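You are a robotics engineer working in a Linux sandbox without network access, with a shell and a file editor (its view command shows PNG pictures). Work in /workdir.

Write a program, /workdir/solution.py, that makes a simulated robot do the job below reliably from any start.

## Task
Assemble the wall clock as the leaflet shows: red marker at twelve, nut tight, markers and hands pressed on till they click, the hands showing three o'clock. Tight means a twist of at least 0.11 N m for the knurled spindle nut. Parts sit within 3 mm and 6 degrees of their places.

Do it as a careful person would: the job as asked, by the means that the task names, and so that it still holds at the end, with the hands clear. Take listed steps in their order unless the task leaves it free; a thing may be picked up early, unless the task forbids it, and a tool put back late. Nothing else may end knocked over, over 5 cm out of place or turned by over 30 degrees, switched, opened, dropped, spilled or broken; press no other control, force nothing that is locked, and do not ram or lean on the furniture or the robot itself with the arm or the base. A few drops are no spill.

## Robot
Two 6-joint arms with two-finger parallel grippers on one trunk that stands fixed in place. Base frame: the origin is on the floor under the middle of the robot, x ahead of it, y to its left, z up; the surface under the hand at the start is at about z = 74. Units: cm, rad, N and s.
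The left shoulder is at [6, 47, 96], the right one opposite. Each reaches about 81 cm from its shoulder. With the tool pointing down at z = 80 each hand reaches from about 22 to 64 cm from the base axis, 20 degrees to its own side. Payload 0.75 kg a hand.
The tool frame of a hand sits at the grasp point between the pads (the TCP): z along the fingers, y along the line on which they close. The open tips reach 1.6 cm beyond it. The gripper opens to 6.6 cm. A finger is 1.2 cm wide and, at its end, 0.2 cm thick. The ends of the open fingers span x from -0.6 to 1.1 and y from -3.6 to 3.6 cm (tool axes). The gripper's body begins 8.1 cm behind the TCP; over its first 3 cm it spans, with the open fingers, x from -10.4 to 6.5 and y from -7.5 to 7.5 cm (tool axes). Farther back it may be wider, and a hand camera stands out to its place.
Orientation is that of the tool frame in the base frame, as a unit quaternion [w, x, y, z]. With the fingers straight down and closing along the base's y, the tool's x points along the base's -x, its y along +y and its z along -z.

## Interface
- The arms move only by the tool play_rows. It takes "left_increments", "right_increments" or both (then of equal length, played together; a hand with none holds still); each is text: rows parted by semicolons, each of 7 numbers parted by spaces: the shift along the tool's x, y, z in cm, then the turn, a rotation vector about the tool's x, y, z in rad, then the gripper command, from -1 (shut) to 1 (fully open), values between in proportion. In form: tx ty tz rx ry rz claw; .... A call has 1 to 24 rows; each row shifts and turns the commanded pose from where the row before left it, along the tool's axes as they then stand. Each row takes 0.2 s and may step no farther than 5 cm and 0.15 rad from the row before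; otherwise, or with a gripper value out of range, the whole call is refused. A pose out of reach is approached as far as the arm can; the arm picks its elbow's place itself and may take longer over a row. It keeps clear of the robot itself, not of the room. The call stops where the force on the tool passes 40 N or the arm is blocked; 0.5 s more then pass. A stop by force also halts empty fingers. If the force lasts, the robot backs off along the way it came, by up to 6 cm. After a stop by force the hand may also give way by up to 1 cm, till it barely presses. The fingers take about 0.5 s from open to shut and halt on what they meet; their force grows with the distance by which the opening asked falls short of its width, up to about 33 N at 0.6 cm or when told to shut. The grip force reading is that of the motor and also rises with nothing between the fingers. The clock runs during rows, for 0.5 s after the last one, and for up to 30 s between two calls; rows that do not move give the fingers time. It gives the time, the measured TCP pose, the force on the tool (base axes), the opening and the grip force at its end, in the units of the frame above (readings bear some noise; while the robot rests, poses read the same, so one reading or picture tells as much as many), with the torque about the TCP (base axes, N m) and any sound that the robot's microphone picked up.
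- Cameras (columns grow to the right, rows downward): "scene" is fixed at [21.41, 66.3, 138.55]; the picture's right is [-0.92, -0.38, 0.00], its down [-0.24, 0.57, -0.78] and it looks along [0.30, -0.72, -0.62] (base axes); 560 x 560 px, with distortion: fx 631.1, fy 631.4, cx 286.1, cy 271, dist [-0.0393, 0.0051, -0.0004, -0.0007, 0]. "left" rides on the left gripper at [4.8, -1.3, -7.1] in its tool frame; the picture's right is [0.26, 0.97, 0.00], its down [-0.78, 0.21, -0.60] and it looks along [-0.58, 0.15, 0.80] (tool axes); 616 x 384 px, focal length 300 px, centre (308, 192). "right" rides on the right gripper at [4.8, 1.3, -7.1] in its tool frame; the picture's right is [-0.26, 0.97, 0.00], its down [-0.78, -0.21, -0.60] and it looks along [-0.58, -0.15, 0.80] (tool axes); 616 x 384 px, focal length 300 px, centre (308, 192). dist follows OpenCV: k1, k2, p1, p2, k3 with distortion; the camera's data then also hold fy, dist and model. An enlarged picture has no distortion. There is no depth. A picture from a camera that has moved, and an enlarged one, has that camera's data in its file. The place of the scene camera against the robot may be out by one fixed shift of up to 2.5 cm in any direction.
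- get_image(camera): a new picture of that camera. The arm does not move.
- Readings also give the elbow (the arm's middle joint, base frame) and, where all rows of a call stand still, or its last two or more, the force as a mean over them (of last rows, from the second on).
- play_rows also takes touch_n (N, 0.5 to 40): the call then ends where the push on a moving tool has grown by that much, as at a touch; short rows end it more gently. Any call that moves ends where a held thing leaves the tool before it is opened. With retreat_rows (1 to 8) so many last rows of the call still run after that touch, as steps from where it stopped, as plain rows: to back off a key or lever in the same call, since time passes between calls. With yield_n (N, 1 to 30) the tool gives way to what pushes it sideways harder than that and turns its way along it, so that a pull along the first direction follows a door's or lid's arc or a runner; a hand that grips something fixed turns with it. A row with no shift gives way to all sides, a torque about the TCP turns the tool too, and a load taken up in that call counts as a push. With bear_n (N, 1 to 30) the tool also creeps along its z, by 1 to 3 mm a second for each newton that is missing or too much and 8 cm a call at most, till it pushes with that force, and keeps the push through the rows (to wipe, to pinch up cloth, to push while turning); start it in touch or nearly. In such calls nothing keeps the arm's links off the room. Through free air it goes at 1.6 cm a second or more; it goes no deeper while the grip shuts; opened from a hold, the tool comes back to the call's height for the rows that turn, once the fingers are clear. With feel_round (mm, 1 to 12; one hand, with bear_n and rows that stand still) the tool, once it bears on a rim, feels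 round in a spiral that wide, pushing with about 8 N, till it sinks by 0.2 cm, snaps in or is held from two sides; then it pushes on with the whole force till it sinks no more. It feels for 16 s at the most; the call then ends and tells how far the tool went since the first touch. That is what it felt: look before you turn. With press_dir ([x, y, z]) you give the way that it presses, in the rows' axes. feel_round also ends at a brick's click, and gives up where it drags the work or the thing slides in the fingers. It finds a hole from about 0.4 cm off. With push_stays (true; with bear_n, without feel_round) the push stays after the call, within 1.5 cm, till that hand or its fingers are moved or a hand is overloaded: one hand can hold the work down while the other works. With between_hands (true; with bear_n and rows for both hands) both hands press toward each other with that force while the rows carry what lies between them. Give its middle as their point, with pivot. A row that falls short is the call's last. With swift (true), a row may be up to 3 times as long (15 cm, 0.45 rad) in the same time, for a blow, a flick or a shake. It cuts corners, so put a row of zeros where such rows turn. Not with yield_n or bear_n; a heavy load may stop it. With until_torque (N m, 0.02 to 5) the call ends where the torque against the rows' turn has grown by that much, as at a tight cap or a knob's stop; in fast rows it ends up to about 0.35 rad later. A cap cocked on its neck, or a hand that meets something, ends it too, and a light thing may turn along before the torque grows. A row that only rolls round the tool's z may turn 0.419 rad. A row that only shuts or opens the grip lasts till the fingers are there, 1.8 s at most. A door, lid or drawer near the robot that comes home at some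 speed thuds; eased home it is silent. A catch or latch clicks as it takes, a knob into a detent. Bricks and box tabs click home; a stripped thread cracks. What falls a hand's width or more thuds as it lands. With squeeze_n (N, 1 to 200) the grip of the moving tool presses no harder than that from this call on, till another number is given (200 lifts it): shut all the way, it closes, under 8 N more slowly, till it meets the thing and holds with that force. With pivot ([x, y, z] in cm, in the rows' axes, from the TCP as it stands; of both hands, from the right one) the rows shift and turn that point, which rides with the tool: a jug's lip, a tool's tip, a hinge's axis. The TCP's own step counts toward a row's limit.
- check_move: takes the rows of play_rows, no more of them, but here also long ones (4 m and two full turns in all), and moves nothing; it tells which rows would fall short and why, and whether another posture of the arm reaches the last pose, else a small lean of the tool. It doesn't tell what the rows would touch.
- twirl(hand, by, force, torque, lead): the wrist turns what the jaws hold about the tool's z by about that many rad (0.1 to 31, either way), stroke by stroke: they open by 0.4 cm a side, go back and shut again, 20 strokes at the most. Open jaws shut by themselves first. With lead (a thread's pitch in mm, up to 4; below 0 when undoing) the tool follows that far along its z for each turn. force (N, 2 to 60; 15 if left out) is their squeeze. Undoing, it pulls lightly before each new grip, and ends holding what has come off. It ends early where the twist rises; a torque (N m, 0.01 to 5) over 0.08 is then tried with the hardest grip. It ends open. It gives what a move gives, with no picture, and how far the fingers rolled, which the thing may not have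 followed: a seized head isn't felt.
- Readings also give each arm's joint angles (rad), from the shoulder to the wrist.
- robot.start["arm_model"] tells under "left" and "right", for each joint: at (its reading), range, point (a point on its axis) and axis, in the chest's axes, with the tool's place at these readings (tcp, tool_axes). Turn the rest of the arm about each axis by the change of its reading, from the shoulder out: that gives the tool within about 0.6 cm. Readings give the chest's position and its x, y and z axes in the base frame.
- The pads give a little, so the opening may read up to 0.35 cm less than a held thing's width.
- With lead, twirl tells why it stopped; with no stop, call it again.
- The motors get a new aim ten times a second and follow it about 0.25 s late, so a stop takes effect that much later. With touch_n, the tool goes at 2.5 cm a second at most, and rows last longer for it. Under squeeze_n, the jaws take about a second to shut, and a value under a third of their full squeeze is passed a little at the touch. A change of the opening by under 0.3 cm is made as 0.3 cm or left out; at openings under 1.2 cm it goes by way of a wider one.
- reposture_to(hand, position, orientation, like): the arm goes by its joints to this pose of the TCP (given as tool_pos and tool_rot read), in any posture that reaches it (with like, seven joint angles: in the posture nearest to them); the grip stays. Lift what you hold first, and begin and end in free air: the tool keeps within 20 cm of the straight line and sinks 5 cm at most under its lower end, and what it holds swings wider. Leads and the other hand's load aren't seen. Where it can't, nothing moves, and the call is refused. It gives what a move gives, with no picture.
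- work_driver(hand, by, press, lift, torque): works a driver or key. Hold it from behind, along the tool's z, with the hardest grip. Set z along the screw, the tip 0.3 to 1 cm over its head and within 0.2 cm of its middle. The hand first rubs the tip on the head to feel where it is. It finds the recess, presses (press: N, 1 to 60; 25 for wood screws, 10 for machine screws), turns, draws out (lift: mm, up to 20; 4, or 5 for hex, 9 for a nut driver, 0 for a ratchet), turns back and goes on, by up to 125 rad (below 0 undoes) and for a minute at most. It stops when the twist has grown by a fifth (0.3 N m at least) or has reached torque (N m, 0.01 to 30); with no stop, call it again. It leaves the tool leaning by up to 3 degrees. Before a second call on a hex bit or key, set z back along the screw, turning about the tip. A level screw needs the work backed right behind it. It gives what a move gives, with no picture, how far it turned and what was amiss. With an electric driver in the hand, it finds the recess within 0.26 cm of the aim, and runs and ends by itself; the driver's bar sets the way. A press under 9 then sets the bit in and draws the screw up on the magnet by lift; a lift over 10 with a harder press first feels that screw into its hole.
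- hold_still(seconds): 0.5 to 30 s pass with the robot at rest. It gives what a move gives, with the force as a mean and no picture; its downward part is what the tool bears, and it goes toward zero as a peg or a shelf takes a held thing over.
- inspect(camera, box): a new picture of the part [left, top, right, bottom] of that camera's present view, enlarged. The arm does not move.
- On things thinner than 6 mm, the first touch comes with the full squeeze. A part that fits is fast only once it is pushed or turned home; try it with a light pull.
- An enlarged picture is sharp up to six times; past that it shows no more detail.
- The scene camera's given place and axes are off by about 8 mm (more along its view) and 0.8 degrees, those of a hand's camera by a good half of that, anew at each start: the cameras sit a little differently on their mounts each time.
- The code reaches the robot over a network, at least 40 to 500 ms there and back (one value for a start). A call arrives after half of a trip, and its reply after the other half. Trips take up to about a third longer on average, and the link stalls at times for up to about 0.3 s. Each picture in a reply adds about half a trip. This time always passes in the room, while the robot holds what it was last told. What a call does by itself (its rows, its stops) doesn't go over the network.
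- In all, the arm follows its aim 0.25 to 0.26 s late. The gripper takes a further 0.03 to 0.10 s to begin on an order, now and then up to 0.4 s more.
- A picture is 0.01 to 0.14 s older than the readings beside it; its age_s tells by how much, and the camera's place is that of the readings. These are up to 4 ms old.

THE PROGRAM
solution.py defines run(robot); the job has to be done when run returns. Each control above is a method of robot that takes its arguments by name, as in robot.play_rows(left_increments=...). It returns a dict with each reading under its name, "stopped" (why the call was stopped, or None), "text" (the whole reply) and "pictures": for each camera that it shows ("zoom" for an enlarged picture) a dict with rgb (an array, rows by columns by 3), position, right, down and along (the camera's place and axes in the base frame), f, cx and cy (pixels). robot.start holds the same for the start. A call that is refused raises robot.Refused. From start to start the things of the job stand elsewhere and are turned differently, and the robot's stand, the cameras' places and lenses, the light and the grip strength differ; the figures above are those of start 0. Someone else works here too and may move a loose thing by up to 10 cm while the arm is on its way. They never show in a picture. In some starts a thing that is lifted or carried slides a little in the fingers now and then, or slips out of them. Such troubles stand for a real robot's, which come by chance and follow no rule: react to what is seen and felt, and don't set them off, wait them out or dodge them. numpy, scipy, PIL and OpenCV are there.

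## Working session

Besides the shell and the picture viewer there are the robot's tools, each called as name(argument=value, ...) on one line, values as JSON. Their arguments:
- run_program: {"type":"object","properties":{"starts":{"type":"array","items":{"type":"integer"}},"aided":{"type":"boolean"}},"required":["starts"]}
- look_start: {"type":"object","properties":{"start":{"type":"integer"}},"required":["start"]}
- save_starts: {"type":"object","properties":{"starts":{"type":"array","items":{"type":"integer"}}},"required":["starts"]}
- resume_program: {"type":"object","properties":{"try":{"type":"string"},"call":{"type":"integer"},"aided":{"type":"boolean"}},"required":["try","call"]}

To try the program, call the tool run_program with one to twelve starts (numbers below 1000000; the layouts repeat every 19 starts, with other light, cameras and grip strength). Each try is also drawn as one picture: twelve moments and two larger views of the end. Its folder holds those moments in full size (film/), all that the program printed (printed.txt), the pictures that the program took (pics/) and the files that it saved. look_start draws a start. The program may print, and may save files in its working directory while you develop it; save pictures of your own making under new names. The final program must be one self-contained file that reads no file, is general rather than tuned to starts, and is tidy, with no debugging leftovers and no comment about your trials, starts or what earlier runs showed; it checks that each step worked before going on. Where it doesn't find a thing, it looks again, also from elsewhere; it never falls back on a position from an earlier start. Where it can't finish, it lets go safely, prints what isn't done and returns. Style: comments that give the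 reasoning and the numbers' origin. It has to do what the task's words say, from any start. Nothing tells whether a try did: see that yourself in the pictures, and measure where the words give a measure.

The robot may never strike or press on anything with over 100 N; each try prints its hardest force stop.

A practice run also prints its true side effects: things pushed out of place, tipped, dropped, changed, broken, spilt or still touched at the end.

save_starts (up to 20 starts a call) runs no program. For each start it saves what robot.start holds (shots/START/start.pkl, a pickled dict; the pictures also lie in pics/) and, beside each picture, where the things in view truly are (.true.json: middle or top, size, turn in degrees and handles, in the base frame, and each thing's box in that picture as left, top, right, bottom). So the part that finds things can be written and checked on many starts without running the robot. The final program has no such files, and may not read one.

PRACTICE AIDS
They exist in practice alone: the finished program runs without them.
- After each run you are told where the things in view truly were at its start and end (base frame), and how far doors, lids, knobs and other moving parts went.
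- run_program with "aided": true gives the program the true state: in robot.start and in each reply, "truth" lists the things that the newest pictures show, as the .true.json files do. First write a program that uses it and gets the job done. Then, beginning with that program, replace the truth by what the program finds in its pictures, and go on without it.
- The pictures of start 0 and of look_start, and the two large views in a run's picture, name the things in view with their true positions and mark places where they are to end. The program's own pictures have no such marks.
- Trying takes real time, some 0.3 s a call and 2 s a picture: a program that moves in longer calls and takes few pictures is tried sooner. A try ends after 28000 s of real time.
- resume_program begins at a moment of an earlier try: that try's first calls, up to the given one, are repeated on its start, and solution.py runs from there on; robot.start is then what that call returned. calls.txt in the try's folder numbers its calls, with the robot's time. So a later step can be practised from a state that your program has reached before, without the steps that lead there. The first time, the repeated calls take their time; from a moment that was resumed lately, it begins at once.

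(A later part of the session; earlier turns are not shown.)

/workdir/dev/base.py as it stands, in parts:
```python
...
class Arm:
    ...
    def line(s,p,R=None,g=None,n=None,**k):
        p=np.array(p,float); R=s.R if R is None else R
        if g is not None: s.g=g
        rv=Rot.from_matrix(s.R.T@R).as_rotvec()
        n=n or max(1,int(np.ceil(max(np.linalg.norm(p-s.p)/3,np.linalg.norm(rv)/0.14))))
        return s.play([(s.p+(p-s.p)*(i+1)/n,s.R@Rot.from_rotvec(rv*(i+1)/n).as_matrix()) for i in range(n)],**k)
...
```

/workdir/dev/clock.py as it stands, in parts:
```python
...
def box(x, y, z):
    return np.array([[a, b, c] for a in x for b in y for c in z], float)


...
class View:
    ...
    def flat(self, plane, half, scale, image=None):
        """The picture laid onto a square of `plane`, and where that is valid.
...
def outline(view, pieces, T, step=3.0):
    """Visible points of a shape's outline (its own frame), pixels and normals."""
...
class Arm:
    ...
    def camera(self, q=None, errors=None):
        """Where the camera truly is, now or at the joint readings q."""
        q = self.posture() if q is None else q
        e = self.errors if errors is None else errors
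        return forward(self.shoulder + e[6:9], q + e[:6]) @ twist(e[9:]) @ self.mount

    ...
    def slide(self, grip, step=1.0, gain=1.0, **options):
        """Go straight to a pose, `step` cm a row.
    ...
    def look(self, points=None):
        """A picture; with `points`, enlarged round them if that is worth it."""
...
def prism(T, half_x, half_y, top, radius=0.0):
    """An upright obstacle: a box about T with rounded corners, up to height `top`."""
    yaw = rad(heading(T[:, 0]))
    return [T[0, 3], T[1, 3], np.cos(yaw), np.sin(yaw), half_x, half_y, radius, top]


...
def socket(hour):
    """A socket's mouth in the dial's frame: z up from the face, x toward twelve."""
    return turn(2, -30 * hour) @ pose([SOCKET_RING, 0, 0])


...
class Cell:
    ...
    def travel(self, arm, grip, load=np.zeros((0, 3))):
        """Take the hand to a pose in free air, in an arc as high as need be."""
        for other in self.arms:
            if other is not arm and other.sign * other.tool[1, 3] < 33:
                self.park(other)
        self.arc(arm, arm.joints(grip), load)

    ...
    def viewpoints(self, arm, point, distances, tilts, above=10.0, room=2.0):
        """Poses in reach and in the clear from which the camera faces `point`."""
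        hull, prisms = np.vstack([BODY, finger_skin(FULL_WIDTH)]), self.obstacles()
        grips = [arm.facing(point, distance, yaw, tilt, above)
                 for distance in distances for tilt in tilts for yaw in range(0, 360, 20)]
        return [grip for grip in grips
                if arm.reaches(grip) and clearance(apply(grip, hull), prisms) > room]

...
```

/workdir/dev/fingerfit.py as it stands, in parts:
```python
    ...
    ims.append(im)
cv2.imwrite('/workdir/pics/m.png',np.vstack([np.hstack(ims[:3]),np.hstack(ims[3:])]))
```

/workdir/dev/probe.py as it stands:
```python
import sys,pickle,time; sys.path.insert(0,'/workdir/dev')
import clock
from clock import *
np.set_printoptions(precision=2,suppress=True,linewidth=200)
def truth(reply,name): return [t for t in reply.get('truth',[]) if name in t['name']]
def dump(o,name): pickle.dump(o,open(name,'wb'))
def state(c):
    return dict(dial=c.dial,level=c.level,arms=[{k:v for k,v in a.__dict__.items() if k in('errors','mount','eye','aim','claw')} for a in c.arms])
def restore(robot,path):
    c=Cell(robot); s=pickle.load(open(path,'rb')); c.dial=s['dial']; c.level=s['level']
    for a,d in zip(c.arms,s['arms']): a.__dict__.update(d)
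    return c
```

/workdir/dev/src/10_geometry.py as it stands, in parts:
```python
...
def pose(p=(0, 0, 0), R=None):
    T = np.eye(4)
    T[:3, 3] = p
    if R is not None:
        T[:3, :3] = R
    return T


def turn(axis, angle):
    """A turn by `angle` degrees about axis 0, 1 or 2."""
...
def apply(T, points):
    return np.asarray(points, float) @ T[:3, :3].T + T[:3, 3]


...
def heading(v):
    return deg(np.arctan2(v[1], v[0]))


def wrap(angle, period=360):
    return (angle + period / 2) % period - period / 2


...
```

run_program(starts=[0,4,7], aided=true)

```text
start 0: the program ran to its end; ended at 138 s after 80 calls; force stops 0; side effects: none; picture: runs/009_start0/film.png
truly, at the start (base frame, cm): terrazzo clock dial middle [49.3, -5.9, 78.0], turned -91.0 degrees; centre rosette middle [61.9, 10.0, 76.3], turned -91.0 degrees; round hour marker middle [41.8, 10.1, 75.7], turned -31.0 degrees; round hour marker middle [46.0, 31.8, 75.7], turned 119.0 degrees; yellow square hour marker middle [51.6, 23.0, 76.6], turned -91.0 degrees; round hour marker middle [50.4, 8.4, 75.7], turned 13.0 degrees; round hour marker middle [51.5, 17.8, 76.6], turned -91.0 degrees; green square hour marker middle [51.1, -24.4, 76.6], turned -91.0 degrees; round hour marker middle [41.1, -21.5, 75.7], turned -43.0 degrees; round hour marker middle [40.0, -28.5, 75.7], turned -66.0 degrees; blue square hour marker middle [37.9, 17.8, 75.8], turned -143.0 degrees; round hour marker middle [54.4, -31.9, 75.7], turned -90.0 degrees; round hour marker middle [51.0, -34.8, 76.6], turned -91.0 degrees; red square hour marker middle [42.0, -37.3, 75.8], turned -66.0 degrees; knurled spindle nut middle [62.0, 18.5, 76.4], turned -91.0 degrees; short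 hour hand middle [62.5, -20.3, 76.3], turned -56.0 degrees
truly, at the end (base frame, cm): terrazzo clock dial middle [49.3, -5.9, 78.0], turned -91.0 degrees; centre rosette middle [61.9, 10.0, 76.3], turned -91.0 degrees; round hour marker middle [41.8, 10.1, 75.7], turned -31.0 degrees; round hour marker middle [50.4, 8.4, 75.7], turned 13.0 degrees; green square hour marker middle [51.1, -24.4, 76.6], turned -91.0 degrees; round hour marker middle [41.1, -21.5, 75.7], turned -43.0 degrees; round hour marker middle [40.0, -28.5, 75.7], turned -66.0 degrees; blue square hour marker middle [37.9, 17.8, 75.8], turned -143.0 degrees; round hour marker middle [54.4, -31.9, 75.7], turned -90.0 degrees; round hour marker middle [51.0, -34.8, 76.6], turned -91.0 degrees; red square hour marker middle [42.0, -37.3, 75.8], turned -66.0 degrees; knurled spindle nut middle [62.0, 18.5, 76.4], turned -91.0 degrees; long minute hand middle [62.7, -33.1, 76.5], turned -156.0 degrees
left eye [ 0.18 -0.17 -0.43] [-0.57 -0.21  0.31] score 0.91
right eye [-0.74 -0.04 -0.29] [-0.02 -0.71 -0.18] score 0.97
left [-0.62  0.37  0.05  2.23 -0.65  2.02] [-0.02 -0.18  0.05 -0.11  0.18  0.46] [ 0.64 -0.1   2.02]
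right [ 0.24  0.29 -0.33 -0.92 -0.08 -0.82] [ 0.02  0.18 -0.05  0.88  0.09  0.44] [ 0.08  0.53 -0.82]
24 misfit [0.44 0.47 0.4  0.35 0.43 0.15] [0.72 1.12 0.75 0.98 0.95 0.34]
[49.44 -5.76 77.33] -0.5835858125735832 0.19221745717918742 [([49.3, -5.9, 78.0], -1.0, 0)] t 87.0

start 4: the program ran to its end; ended at 113 s after 80 calls; force stops 0; side effects: none; picture: runs/009_start4/film.png
truly, at the start (base frame, cm): terrazzo clock dial middle [39.9, 1.3, 77.9], turned 100.0 degrees; centre rosette middle [62.0, 17.6, 76.3], turned -89.0 degrees; round hour marker middle [45.9, 19.9, 76.6], turned -89.0 degrees; round hour marker middle [40.1, 28.9, 75.7], turned 152.0 degrees; yellow square hour marker middle [55.1, 33.4, 75.8], turned 62.0 degrees; round hour marker middle [51.4, 19.9, 76.6], turned -89.0 degrees; round hour marker middle [56.0, 24.2, 75.7], turned -81.0 degrees; green square hour marker middle [51.9, -17.0, 76.6], turned -89.0 degrees; round hour marker middle [43.5, -14.1, 75.7], turned 11.0 degrees; round hour marker middle [38.7, -21.8, 75.7], turned -20.0 degrees; blue square hour marker middle [40.9, 24.0, 75.8], turned 46.0 degrees; round hour marker middle [52.0, -22.2, 76.6], turned -89.0 degrees; round hour marker middle [56.6, -28.2, 75.7], turned 168.0 degrees; red square hour marker middle [42.8, -24.2, 75.8], turned -171.0 degrees; knurled spindle nut middle [61.9, 26.1, 76.4], turned -89.0 degrees; short hour hand middle [63.2, -12.7, 76.3], turned -54.0 degrees
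truly, at the end (base frame, cm): terrazzo clock dial middle [39.9, 1.3, 77.9], turned 100.0 degrees; centre rosette middle [62.0, 17.6, 76.3], turned -89.0 degrees; round hour marker middle [45.9, 19.9, 76.6], turned -89.0 degrees; round hour marker middle [40.1, 28.9, 75.7], turned 152.0 degrees; yellow square hour marker middle [55.1, 33.4, 75.8], turned 62.0 degrees; round hour marker middle [51.4, 19.9, 76.6], turned -89.0 degrees; round hour marker middle [56.0, 24.2, 75.7], turned -81.0 degrees; green square hour marker middle [51.9, -17.0, 76.6], turned -89.0 degrees; round hour marker middle [43.5, -14.1, 75.7], turned 11.0 degrees; round hour marker middle [38.7, -21.8, 75.7], turned -20.0 degrees; blue square hour marker middle [40.9, 24.0, 75.8], turned 46.0 degrees; round hour marker middle [52.0, -22.2, 76.6], turned -89.0 degrees; round hour marker middle [56.6, -28.2, 75.7], turned 168.0 degrees; red square hour marker middle [42.8, -24.2, 75.8], turned -171.0 degrees; knurled spindle nut middle [61.9, 26.1, 76.4], turned -89.0 degrees; short hour hand middle [63.2, -12.7, 76.3], turned -54.0 degrees
left eye [ 0.39 -0.49 -0.01] [-0.25 -0.25  0.41] score 0.83
right eye [-0.53  0.8   0.9 ] [ 0.09 -0.31  0.22] score 0.83
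left [ 0.01 -0.3   0.33  1.81  0.62 -0.67] [ 0.   -0.01 -0.29 -0.21  0.42  0.12] [ 0.26 -0.12 -0.67]
right [ 0.05  0.35 -0.51  1.5  -0.54  0.62] [-0.    0.01  0.29  0.67 -0.8  -0.82] [-0.23 -0.05  0.61]
24 misfit [0.89 0.93 0.63 0.9  1.33 0.63] [2.28 2.26 1.89 2.86 2.66 2.15]
[39.91  1.55 77.34] -169.92036591762027 1.55976163486076 [([39.9, 1.3, 77.9], 190.0, 2)] t 70.6

start 7: the program ran to its end; ended at 145 s after 80 calls; force stops 0; side effects: none; picture: runs/009_start7/film.png
truly, at the start (base frame, cm): terrazzo clock dial middle [48.1, -11.5, 78.0], turned 83.0 degrees; centre rosette middle [66.8, 8.6, 76.3], turned -89.0 degrees; round hour marker middle [49.7, 6.2, 75.7], turned 41.0 degrees; round hour marker middle [44.0, 23.0, 75.7], turned -141.0 degrees; yellow square hour marker middle [56.4, 28.0, 75.8], turned 8.0 degrees; round hour marker middle [56.2, 6.4, 75.7], turned 28.0 degrees; round hour marker middle [59.9, 15.5, 75.7], turned -19.0 degrees; green square hour marker middle [56.8, -26.0, 76.6], turned -89.0 degrees; round hour marker middle [44.1, -26.4, 75.7], turned -47.0 degrees; round hour marker middle [47.9, -31.5, 75.7], turned -90.0 degrees; blue square hour marker middle [43.7, 18.1, 75.8], turned 86.0 degrees; round hour marker middle [56.8, -31.2, 76.6], turned -89.0 degrees; round hour marker middle [61.1, -36.4, 75.7], turned -17.0 degrees; red square hour marker middle [51.4, -36.5, 76.6], turned -89.0 degrees; knurled spindle nut middle [66.7, 17.1, 76.4], turned -89.0 degrees; short hour hand middle [68.1, -21.7, 76.3], turned -54.0 degrees
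truly, at the end (base frame, cm): terrazzo clock dial middle [48.1, -11.5, 78.0], turned 83.0 degrees; round hour marker middle [49.7, 6.2, 75.7], turned 41.0 degrees; round hour marker middle [44.0, 23.0, 75.7], turned -141.0 degrees; yellow square hour marker middle [56.4, 28.0, 75.8], turned 8.0 degrees; round hour marker middle [56.2, 6.4, 75.7], turned 28.0 degrees; green square hour marker middle [56.8, -26.0, 76.6], turned -89.0 degrees; round hour marker middle [44.1, -26.4, 75.7], turned -47.0 degrees; round hour marker middle [47.9, -31.5, 75.7], turned -90.0 degrees; blue square hour marker middle [43.7, 18.1, 75.8], turned 86.0 degrees; round hour marker middle [56.8, -31.2, 76.6], turned -89.0 degrees; round hour marker middle [61.1, -36.4, 75.7], turned -17.0 degrees; red square hour marker middle [51.4, -36.5, 76.6], turned -89.0 degrees; long minute hand middle [68.6, -34.5, 76.5], turned -154.0 degrees
left eye [ 0.44 -0.15 -0.05] [-0.07 -1.03 -0.53] score 0.84
right eye [0.36 0.6  0.11] [-0.22 -0.11  0.46] score 0.83
left [-0.43  0.06  0.08  2.93  0.77  0.21] [-0.04 -0.06 -0.23 -0.25  0.19  0.11] [0.19 0.73 0.21]
right [-0.3   0.06  0.24  2.4  -1.28  2.09] [ 0.04  0.06  0.23 -0.18 -0.56  0.04] [ 0.37 -0.21  2.1 ]
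24 misfit [0.34 0.33 0.54 0.38 0.61 0.26] [0.95 0.82 1.38 1.11 1.29 0.6 ]
[ 48.15 -10.9   77.37] 173.31041410936353 0.22296979636056008 [([48.1, -11.5, 78.0], 173.0, 0)] t 86.9
```

```bash
cd /workdir
tail -3 runs/009_start0/calls.txt | cut -c1-200
cat >> dev/probe.py <<'P'
def world_of(c,start):
    "truth -> my frame shift, via the dial"
    T=pickle.load(open(f'/workdir/dev/truth{start}.pkl','rb')) if False else None
def simple_room(c,things):
    P=[prism(np.eye(4),200,200,c.level),prism(c.dial.pose,0,0,c.level+2.5,11),prism(c.dial.pose,0,0,c.level+6.3,0.8)]
    P+=[prism(pose(p),0,0,c.level+3,1.5) for p in things]
    c.obstacles=lambda:P
P
cat > solution.py <<'P'
import sys; sys.path.insert(0,'/workdir/dev')
from probe import *
import json
def run(robot):
    c=restore(robot,'/workdir/runs/009_start0/state.pkl'); L,R=c.arms
    th=json.load(open('/workdir/shots/0/pics/000_scene.true.json'))['things']
    simple_room(c,[t['centre'] for t in th[1:]]+[[62.7,-33.1,76]])
    out=[]
    def shots(a,name,p,r,specs):
        p=np.array(p)+[0.14,0.14,-0.07]
        for d,tilt,yaw in specs:
            G=[]
            for dd in (d,d+2,d+4,d+7):
                G=c.viewpoints(a,p,[dd],[tilt],above=15 if tilt<30 else -8,room=1.0)
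                if G: break
            if not G: print('none',name,tilt); continue
            g=min(G,key=lambda g:abs(wrap(heading(-g[:,0]*np.sign(1))-yaw)))
            c.travel(a,g); a.slide(g); v=a.look(apply(pose(p),box([-r,r],[-r,r],[-r/2,r/2])))
            out.append((name,p,v,robot.get_image(camera=a.side).get('truth') if 0 else None))
    S=lambda y:[(13,-22,y),(14,15,y+60),(16,40,y)]
    shots(L,'round_l',[46,31.8,75.7],1.6,S(0))
    shots(L,'square_s',[51.6,23,76.6],1.6,S(-20))
    shots(L,'round_s',[51.5,17.8,76.6],1.6,S(-20))
    shots(L,'nut',[62,18.5,76.4],1.6,S(0))
    shots(L,'rosette',[61.9,10,76.3],2.6,S(0))
    shots(L,'square_l',[37.9,17.8,75.8],1.6,[(13,-22,-50),(14,15,30),(16,40,30),(16,40,-60)])
    shots(R,'hour',[62.5,-20.3,76.3],3.5,S(20))
    shots(R,'minute',[62.7,-33.1,76.5],5,S(20))
    D=c.dial.pose
    shots(R,'spindle',D[:3,3]+[0,0,1.9],2,[(13,-22,0),(14,15,60),(16,40,20),(16,52,20)])
    shots(R,'sq',(D@socket(6))[:3,3],1.2,[(12,-22,0),(14,0,0)])
    shots(R,'rd',(D@socket(5))[:3,3],1.2,[(12,-22,0),(14,0,0)])
    dump(out,'out.pkl')
P
```

```text
78 131.6 s inspect
79 134.5 s play_rows
80 138.2 s play_rows
```

resume_program(try="runs/009_start0", call=80, aided=true)

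```text
start 0: the program crashed; ended at 138 s after 0 calls; force stops 0; side effects: none; picture: runs/010_start0/film.png
truly, at the start (base frame, cm): terrazzo clock dial middle [49.3, -5.9, 78.0], turned -91.0 degrees; centre rosette middle [61.9, 10.0, 76.3], turned -91.0 degrees; round hour marker middle [41.8, 10.1, 75.7], turned -31.0 degrees; round hour marker middle [46.0, 31.8, 75.7], turned 119.0 degrees; yellow square hour marker middle [51.6, 23.0, 76.6], turned -91.0 degrees; round hour marker middle [50.4, 8.4, 75.7], turned 13.0 degrees; round hour marker middle [51.5, 17.8, 76.6], turned -91.0 degrees; green square hour marker middle [51.1, -24.4, 76.6], turned -91.0 degrees; round hour marker middle [41.1, -21.5, 75.7], turned -43.0 degrees; round hour marker middle [40.0, -28.5, 75.7], turned -66.0 degrees; blue square hour marker middle [37.9, 17.8, 75.8], turned -143.0 degrees; round hour marker middle [54.4, -31.9, 75.7], turned -90.0 degrees; round hour marker middle [51.0, -34.8, 76.6], turned -91.0 degrees; red square hour marker middle [42.0, -37.3, 75.8], turned -66.0 degrees; knurled spindle nut middle [62.0, 18.5, 76.4], turned -91.0 degrees; short hour hand middle [62.5, -20.3, 76.3], turned -56.0 degrees
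truly, at the end (base frame, cm): terrazzo clock dial middle [49.3, -5.9, 78.0], turned -91.0 degrees; centre rosette middle [61.9, 10.0, 76.3], turned -91.0 degrees; round hour marker middle [41.8, 10.1, 75.7], turned -31.0 degrees; round hour marker middle [46.0, 31.8, 75.7], turned 119.0 degrees; yellow square hour marker middle [51.6, 23.0, 76.6], turned -91.0 degrees; round hour marker middle [50.4, 8.4, 75.7], turned 13.0 degrees; round hour marker middle [51.5, 17.8, 76.6], turned -91.0 degrees; green square hour marker middle [51.1, -24.4, 76.6], turned -91.0 degrees; round hour marker middle [41.1, -21.5, 75.7], turned -43.0 degrees; round hour marker middle [40.0, -28.5, 75.7], turned -66.0 degrees; blue square hour marker middle [37.9, 17.8, 75.8], turned -143.0 degrees; red square hour marker middle [42.0, -37.3, 75.8], turned -66.0 degrees; knurled spindle nut middle [62.0, 18.5, 76.4], turned -91.0 degrees; long minute hand middle [62.7, -33.1, 76.5], turned -156.0 degrees
Traceback (most recent call last):
  File "solution.py", line 5, in run
    c=restore(robot,'/workdir/runs/009_start0/state.pkl'); L,R=c.arms
  File "/workdir/dev/probe.py", line 10, in restore
    c=Cell(robot); s=pickle.load(open(path,'rb')); c.dial=s['dial']; c.level=s['level']
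  File "/workdir/dev/clock.py", line 645, in __init__
    self.arms = [Arm(robot, "left"), Arm(robot, "right")]
                 ~~~^^^^^^^^^^^^^^^
  File "/workdir/dev/clock.py", line 343, in __init__
    self.mount = inv(self.tool) @ self.camera_of(robot.start["pictures"][side])
                                                 ~~~~~~~~~~~~~~~~~~~~~~~^^^^^^
KeyError: 'left'
```

```bash
cd /workdir; python3 - <<'P'
s=open('dev/probe.py').read()
s=s.replace('''def restore(robot,path):
    c=Cell(robot);''','''def restore(robot,path):
    st=pickle.load(open('/workdir/shots/0/start.pkl','rb')); now=robot.start
    robot.start={**st,**now,'pictures':st['pictures'],'chest position':pickle.load(open(path,'rb')).get('chest',st['chest position'])}
    c=Cell(robot);''').replace("return dict(dial=","return dict(chest=c.robot.start['chest position'],dial=")
open('dev/probe.py','w').write(s)
P
```

```text
(no output)
```

resume_program(try="runs/009_start0", call=80, aided=true)

```text
start 0: the program ran to its end; ended at 260 s after 77 calls; force stops 0; side effects: none; picture: runs/011_start0/film.png
truly, at the start (base frame, cm): terrazzo clock dial middle [49.3, -5.9, 78.0], turned -91.0 degrees; centre rosette middle [61.9, 10.0, 76.3], turned -91.0 degrees; round hour marker middle [41.8, 10.1, 75.7], turned -31.0 degrees; round hour marker middle [46.0, 31.8, 75.7], turned 119.0 degrees; yellow square hour marker middle [51.6, 23.0, 76.6], turned -91.0 degrees; round hour marker middle [50.4, 8.4, 75.7], turned 13.0 degrees; round hour marker middle [51.5, 17.8, 76.6], turned -91.0 degrees; green square hour marker middle [51.1, -24.4, 76.6], turned -91.0 degrees; round hour marker middle [41.1, -21.5, 75.7], turned -43.0 degrees; round hour marker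 middle [40.0, -28.5, 75.7], turned -66.0 degrees; blue square hour marker middle [37.9, 17.8, 75.8], turned -143.0 degrees; round hour marker middle [54.4, -31.9, 75.7], turned -90.0 degrees; round hour marker middle [51.0, -34.8, 76.6], turned -91.0 degrees; red square hour marker middle [42.0, -37.3, 75.8], turned -66.0 degrees; knurled spindle nut middle [62.0, 18.5, 76.4], turned -91.0 degrees; short hour hand middle [62.5, -20.3, 76.3], turned -56.0 degrees
truly, at the end (base frame, cm): terrazzo clock dial middle [49.3, -5.9, 78.0], turned -91.0 degrees; round hour marker middle [41.8, 10.1, 75.7], turned -31.0 degrees; round hour marker middle [46.0, 31.8, 75.7], turned 119.0 degrees; green square hour marker middle [51.1, -24.4, 76.6], turned -91.0 degrees; round hour marker middle [41.1, -21.5, 75.7], turned -43.0 degrees; round hour marker middle [40.0, -28.5, 75.7], turned -66.0 degrees; blue square hour marker middle [37.9, 17.8, 75.8], turned -143.0 degrees; round hour marker middle [51.0, -34.8, 76.6], turned -91.0 degrees; knurled spindle nut middle [62.0, 18.5, 76.4], turned -91.0 degrees; short hour hand middle [62.5, -20.3, 76.3], turned -56.0 degrees; clock work board middle [53.3, -5.9, 75.2], turned -91.0 degrees; clock leaflet middle [83.5, -0.6, 87.3], turned -90.0 degrees
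none round_l 40
none square_s 40
none round_s 40
none nut 40
none rosette 40
none square_l 40
none square_l 40
none hour 40
```

```bash
cd /workdir; cat > dev/show.py <<'P'
import sys,pickle; sys.path.insert(0,'/workdir/dev')
from probe import *
def sheet(ims,cols,out='/workdir/pics/m.png',scale=1,labels=None,gamma=0.8):
    ims=[cv2.resize((255*(np.asarray(i)[...,::-1]/255)**gamma).astype('u1'),None,fx=scale,fy=scale,interpolation=cv2.INTER_AREA) for i in ims]
    h=max(i.shape[0] for i in ims); w=max(i.shape[1] for i in ims)
    S=np.zeros((h*((len(ims)+cols-1)//cols),w*cols,3),'u1')
    for k,i in enumerate(ims):
        y,x=k//cols*h,k%cols*w; S[y:y+i.shape[0],x:x+i.shape[1]]=i
        cv2.putText(S,str(labels[k] if labels else k),(x+3,y+14),0,0.5,(0,0,255),1)
    cv2.imwrite(out,S)
def draw(v,pieces,T,col=(255,0,0),im=None,step=5):
    im=v.rgb.copy() if im is None else im
    for u in outline(v,pieces,T,step)[1]: cv2.circle(im,tuple(np.round(u).astype(int)),1,col,-1)
    return im
P
python3 - <<'P'
import sys; sys.path.insert(0,'/workdir/dev')
from show import *
O=pickle.load(open('/workdir/runs/011_start0/out.pkl','rb'))
sheet([o[2].rgb for o in O],5,scale=0.62,labels=[f'{k} {o[0]}' for k,o in enumerate(O)])
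P
```

```text
(no output)
```

View /workdir/pics/m.png

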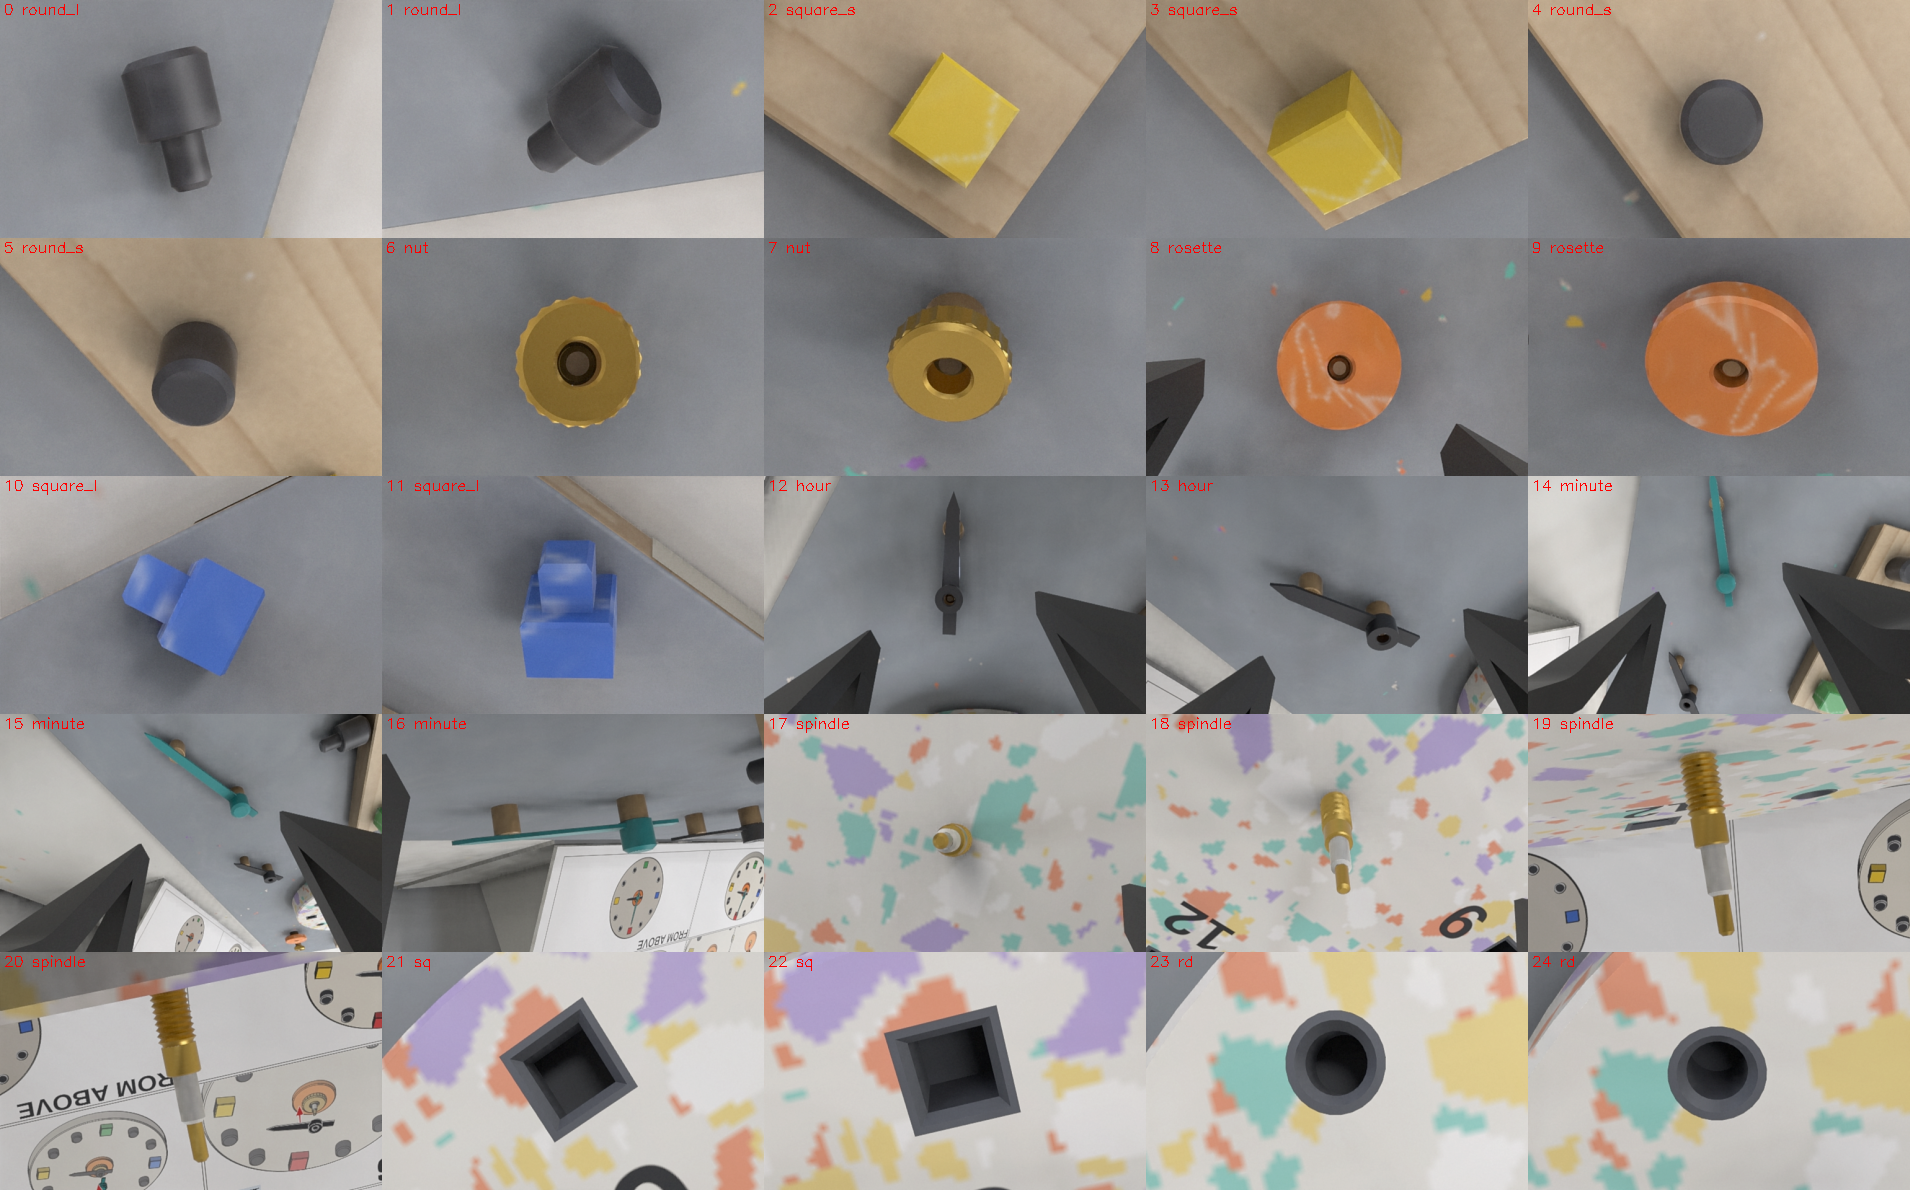

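```bash
cd /workdir; cat >> dev/show.py <<'P'
def grid(v,plane,half,px=480):
    sc=px/2/half; im,_=v.flat(plane,half,sc); im=im.copy(); ov=im.copy()
    for k in np.arange(-np.floor(half*2)/2,half,0.5):
        p=int(round((k+half)*sc)); col=(255,0,0) if abs(k-round(k))<.01 else (0,255,255)
        cv2.line(ov,(p,0),(p,px),col,1); cv2.line(ov,(0,p),(px,p),col,1)
    return cv2.addWeighted(im,0.7,ov,0.3,0)
def facing_plane(v,p):
    d=v.camera[:3,3]-p; d[2]=0; d/=norm(d); return pose(p,np.c_[np.cross(UP,d),UP,d])
P
python3 - <<'P'
import sys; sys.path.insert(0,'/workdir/dev')
from show import *
O=pickle.load(open('/workdir/runs/011_start0/out.pkl','rb')); S=pickle.load(open('/workdir/runs/009_start0/state.pkl','rb')); D=S['dial'].pose; lv=S['level']
V=[o[2] for o in O]; P=[o[1] for o in O]
def at(k,z,yaw=0): return pose([*P[k][:2],lv+z])@turn(2,yaw)
ims=[grid(V[0],at(0,0.8,119),2),grid(V[10],at(10,1.8,-143),2),grid(V[10],at(10,1.4,-143),2),grid(V[6],at(6,1.9),2),
grid(V[19],facing_plane(V[19],D[:3,3]+[0,0,2]),2.2),grid(V[20],facing_plane(V[20],D[:3,3]+[0,0,2]),2.2),grid(V[21],D@socket(6),1),grid(V[23],D@socket(5),1),
grid(V[12],at(12,1.1,-56),4),grid(V[15],at(15,1.1,-66),5.5),grid(V[16],pose([*P[16][:2],lv+1])@turn(2,-66)@turn(0,90),5.5),grid(V[8],at(8,1.8),2.5)]
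sheet(ims,4)
P
```

```text
(no output)
```

View /workdir/pics/m.png

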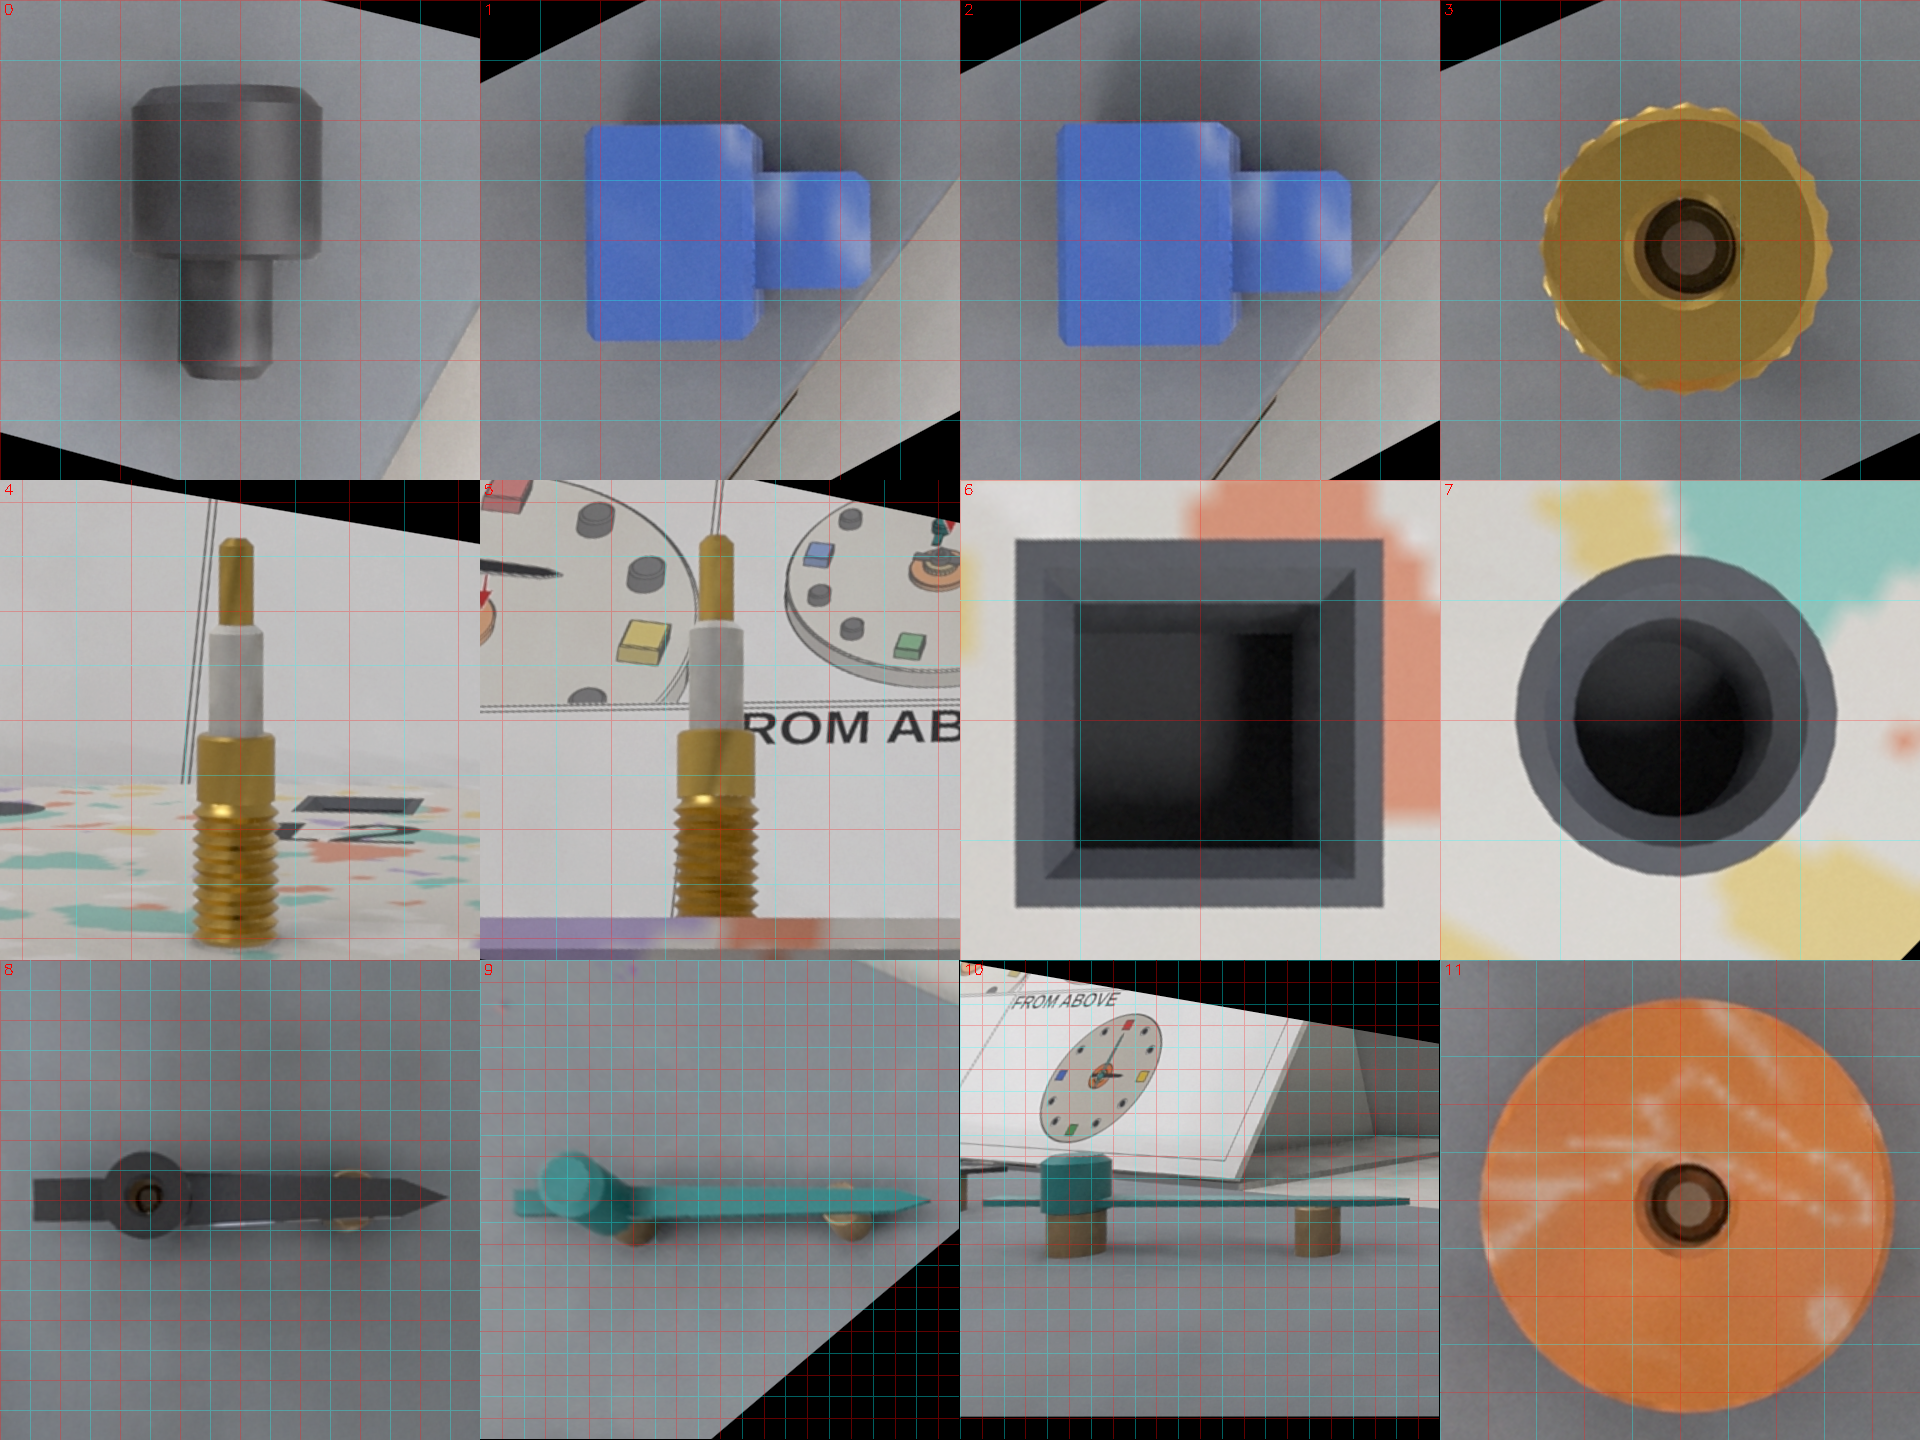

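```bash
cd /workdir
python3 - <<'P'
import json,glob,numpy as np
for s in range(19):
    T={}
    for f in glob.glob(f'shots/{s}/pics/*.true.json'):
        for t in json.load(open(f))['things']: T[t['name']]=t
    d=lambda n,y:np.hypot(T[n]['centre'][0]-6,T[n]['centre'][1]-y) if n in T else 0
    D=T['terrazzo clock dial']
    print(s,D['centre'],D['yaw'],D['tilt'],'L %.1f R %.1f | ros %.1f nut %.1f hour %.1f min %.1f'%(d('terrazzo clock dial',47),d('terrazzo clock dial',-47),d('centre rosette',47),d('knurled spindle nut',47),d('short hour hand',-47),d('long minute hand',-47)), [(k,T[k]['centre'],T[k]['size'],T[k]['yaw']) for k in T if 'board' in k or 'rack' in k])
P
```

```text
0 [49.3, -5.9, 78.0] -91.0 0 L 68.4 R 59.7 | ros 67.0 nut 62.8 hour 62.5 min 0.0 []
1 [37.9, -7.9, 77.9] 67.0 3 L 63.5 R 50.5 | ros 68.6 nut 64.2 hour 61.9 min 0.0 []
2 [48.9, -5.5, 78.0] -88.0 0 L 67.8 R 59.7 | ros 65.8 nut 61.4 hour 63.1 min 0.0 []
3 [50.5, -12.4, 78.0] -90.0 0 L 74.2 R 56.4 | ros 71.7 nut 67.5 hour 66.4 min 0.0 []
4 [39.9, 1.3, 77.9] 100.0 2 L 56.9 R 59.0 | ros 63.2 nut 59.7 hour 66.7 min 0.0 []
5 [49.9, -8.4, 78.0] -90.0 0 L 70.7 R 58.5 | ros 68.8 nut 64.3 hour 62.3 min 0.0 []
6 [44.9, 1.4, 78.0] 2.0 0 L 59.9 R 62.1 | ros 64.7 nut 60.8 hour 64.3 min 0.0 []
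7 [48.1, -11.5, 78.0] 83.0 0 L 72.1 R 55.1 | ros 71.9 nut 67.7 hour 67.1 min 0.0 []
8 [36.5, -9.0, 77.9] -11.0 3 L 63.8 R 48.7 | ros 69.2 nut 64.7 hour 61.3 min 0.0 []
9 [43.3, -6.3, 77.9] 6.0 2 L 65.1 R 55.2 | ros 73.3 nut 69.1 hour 66.2 min 0.0 []
10 [39.1, -4.3, 78.0] -14.0 0 L 61.1 R 54.0 | ros 65.0 nut 60.9 hour 62.4 min 0.0 []
11 [49.9, -8.4, 78.0] -90.0 0 L 70.7 R 58.5 | ros 68.8 nut 64.3 hour 62.3 min 0.0 []
12 [49.1, -8.6, 78.0] -89.0 0 L 70.3 R 57.7 | ros 67.9 nut 63.3 hour 61.7 min 0.0 []
13 [41.0, -1.8, 78.0] -66.0 0 L 60.1 R 57.2 | ros 64.0 nut 60.2 hour 63.7 min 0.0 []
14 [41.1, -8.2, 78.0] -163.0 0 L 65.4 R 52.3 | ros 67.0 nut 62.5 hour 62.2 min 0.0 []
15 [47.1, -2.5, 78.0] 169.0 0 L 64.3 R 60.6 | ros 69.7 nut 65.8 hour 68.7 min 0.0 []
16 [39.4, -0.5, 77.9] 8.0 1 L 58.1 R 57.3 | ros 64.0 nut 60.2 hour 64.5 min 0.0 []
17 [36.7, -12.1, 77.8] 100.0 5 L 66.6 R 46.5 | ros 68.8 nut 64.3 hour 62.3 min 0.0 []
18 [49.1, -7.5, 78.0] -89.0 0 L 69.5 R 58.5 | ros 67.3 nut 62.6 hour 62.2 min 0.0 []
```

```bash
cd /workdir/dev; python3 - <<'P'
import sys; sys.path.insert(0,'/workdir/dev')
from show import *
O=pickle.load(open('/workdir/runs/011_start0/out.pkl','rb'))
for k,(u,v) in ((0,(280,160)),(0,(100,100)),(2,(308,190)),(2,(450,100)),(6,(308,130)),(7,(300,110)),(8,(350,150)),(10,(340,220)),(16,(410,200)),(16,(405,150)),(14,(590,270)),(0,(580,300))):
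    c=O[k][2].rgb[v-4:v+4,u-4:u+4].reshape(-1,3).mean(0); ch=(c-c.mean())/(c.mean()+20); print(O[k][0],c,ch,norm(ch).round(2),heading([ch@[2,-1,-1]/6**.5,ch@[0,1,-1]/2**.5]).round())
import json,glob
from collections import defaultdict
H=defaultdict(list)
for s in range(19):
    for cam in('left','right'):
        f=glob.glob(f'/workdir/shots/{s}/pics/*{cam}.png')[0]; im=cv2.imread(f)[...,::-1].astype(float)
        for t in json.load(open(f.replace('.png','.true.json')))['things']:
            l,tp,r,b=t['box']; p=im[max(tp,0):b,max(l,0):r].reshape(-1,3)
            if len(p)<20 or 'round' in t['name'] or 'dial' in t['name'] or 'hour hand' in t['name']: continue
            ch=(p-p.mean(1)[:,None])/(p.mean(1)[:,None]+20); n=norm(ch,axis=1); k=n>0.75*np.percentile(n,95); m=ch[k].mean(0)
            if norm(m)>0.25: H[t['name']].append((heading([m@[2,-1,-1]/6**.5,m@[0,1,-1]/2**.5]),norm(m)))
for k,v in H.items(): v=np.array(v); print(k,len(v),'hue',np.percentile(v[:,0],[0,20,50,80,100]),'sat',np.percentile(v[:,1],[0,20,50,100]))
P
```

```text
round_l [56.86 56.05 59.41] [-0.01 -0.02  0.03] 0.03 -107.0
round_l [112.86 115.11 121.27] [-0.03 -0.01  0.04] 0.05 -135.0
square_s [189.98 158.7   51.73] [ 0.37  0.16 -0.53] 0.67 48.0
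square_s [174.45 152.34 124.86] [ 0.14  0.01 -0.15] 0.21 34.0
nut [113.28  85.83  34.36] [ 0.36  0.08 -0.44] 0.58 40.0
nut [77.72 57.64 28.03] [ 0.31  0.04 -0.35] 0.47 36.0
rosette [178.8   93.38  41.06] [ 0.6  -0.09 -0.51] 0.79 22.0
square_l [ 56.25  86.25 166.81] [-0.38 -0.14  0.52] 0.66 -135.0
minute [25.67 63.33 64.09] [-0.36  0.17  0.18] 0.44 -179.0
minute [71.41 57.61 40.33] [ 0.2   0.02 -0.21] 0.29 34.0
minute [30.48 29.98 30.17] [ 0.01 -0.   -0.  ] 0.01 -22.0
round_l [197.75 191.97 187.34] [ 0.03 -0.   -0.02] 0.03 26.0Traceback (most recent call last):
  File "<stdin>", line 13, in <module>
KeyError: 'box'
```

```bash
cd /workdir/dev; python3 - <<'P'
import sys; sys.path.insert(0,'/workdir/dev')
from show import *
import json,glob
from collections import defaultdict
H=defaultdict(list)
for s in range(19):
    for cam in('left','right'):
        f=glob.glob(f'/workdir/shots/{s}/pics/*{cam}.png')[0]; im=cv2.imread(f)[...,::-1].astype(float)
        g=im[(im.mean(2)>np.percentile(im.mean(2),70))]; w=np.median(g/g.mean(1)[:,None],axis=0); H['white'].append((w[0],w[2])); im=im/w
        for t in json.load(open(f.replace('.png','.true.json')))['things']:
            if 'box' not in t: continue
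            l,tp,r,b=t['box']; p=im[max(tp-8,0):b+8,max(l-8,0):r+8].reshape(-1,3)
            if len(p)<20 or 'round' in t['name'] or 'dial' in t['name'] or 'hour hand' in t['name']: continue
            ch=(p-p.mean(1)[:,None])/(p.mean(1)[:,None]+20); n=norm(ch,axis=1); k=n>0.75*np.percentile(n,95); m=ch[k].mean(0)
            if norm(m)>0.3: H[t['name']].append((heading([m@[2,-1,-1]/6**.5,m@[0,1,-1]/2**.5]),norm(m)))
for k,v in H.items(): v=np.array(v); print(k,len(v),'hue',np.percentile(v[:,0],[0,20,50,80,100]),'sat',np.percentile(v[:,1],[0,20,50,100]))
P
```

```text
white 38 hue [0.98 1.02 1.05 1.07 1.09] sat [0.89 0.92 0.94 1.  ]
centre rosette 19 hue [22.05 22.29 22.52 22.89 23.49] sat [0.64 0.67 0.68 0.71]
yellow square hour marker 17 hue [47.36 48.69 48.98 49.14 51.39] sat [0.52 0.62 0.65 0.68]
blue square hour marker 19 hue [-135.59 -134.96 -134.78 -134.6  -134.49] sat [0.59 0.61 0.62 0.68]
knurled spindle nut 19 hue [38.53 40.41 41.27 41.98 42.45] sat [0.5  0.52 0.53 0.57]
green square hour marker 21 hue [126.09 127.11 127.8  129.67 130.42] sat [0.38 0.42 0.43 0.46]
red square hour marker 19 hue [-1.4  -0.93 -0.61  1.02  2.19] sat [0.69 0.71 0.75 0.78]
```

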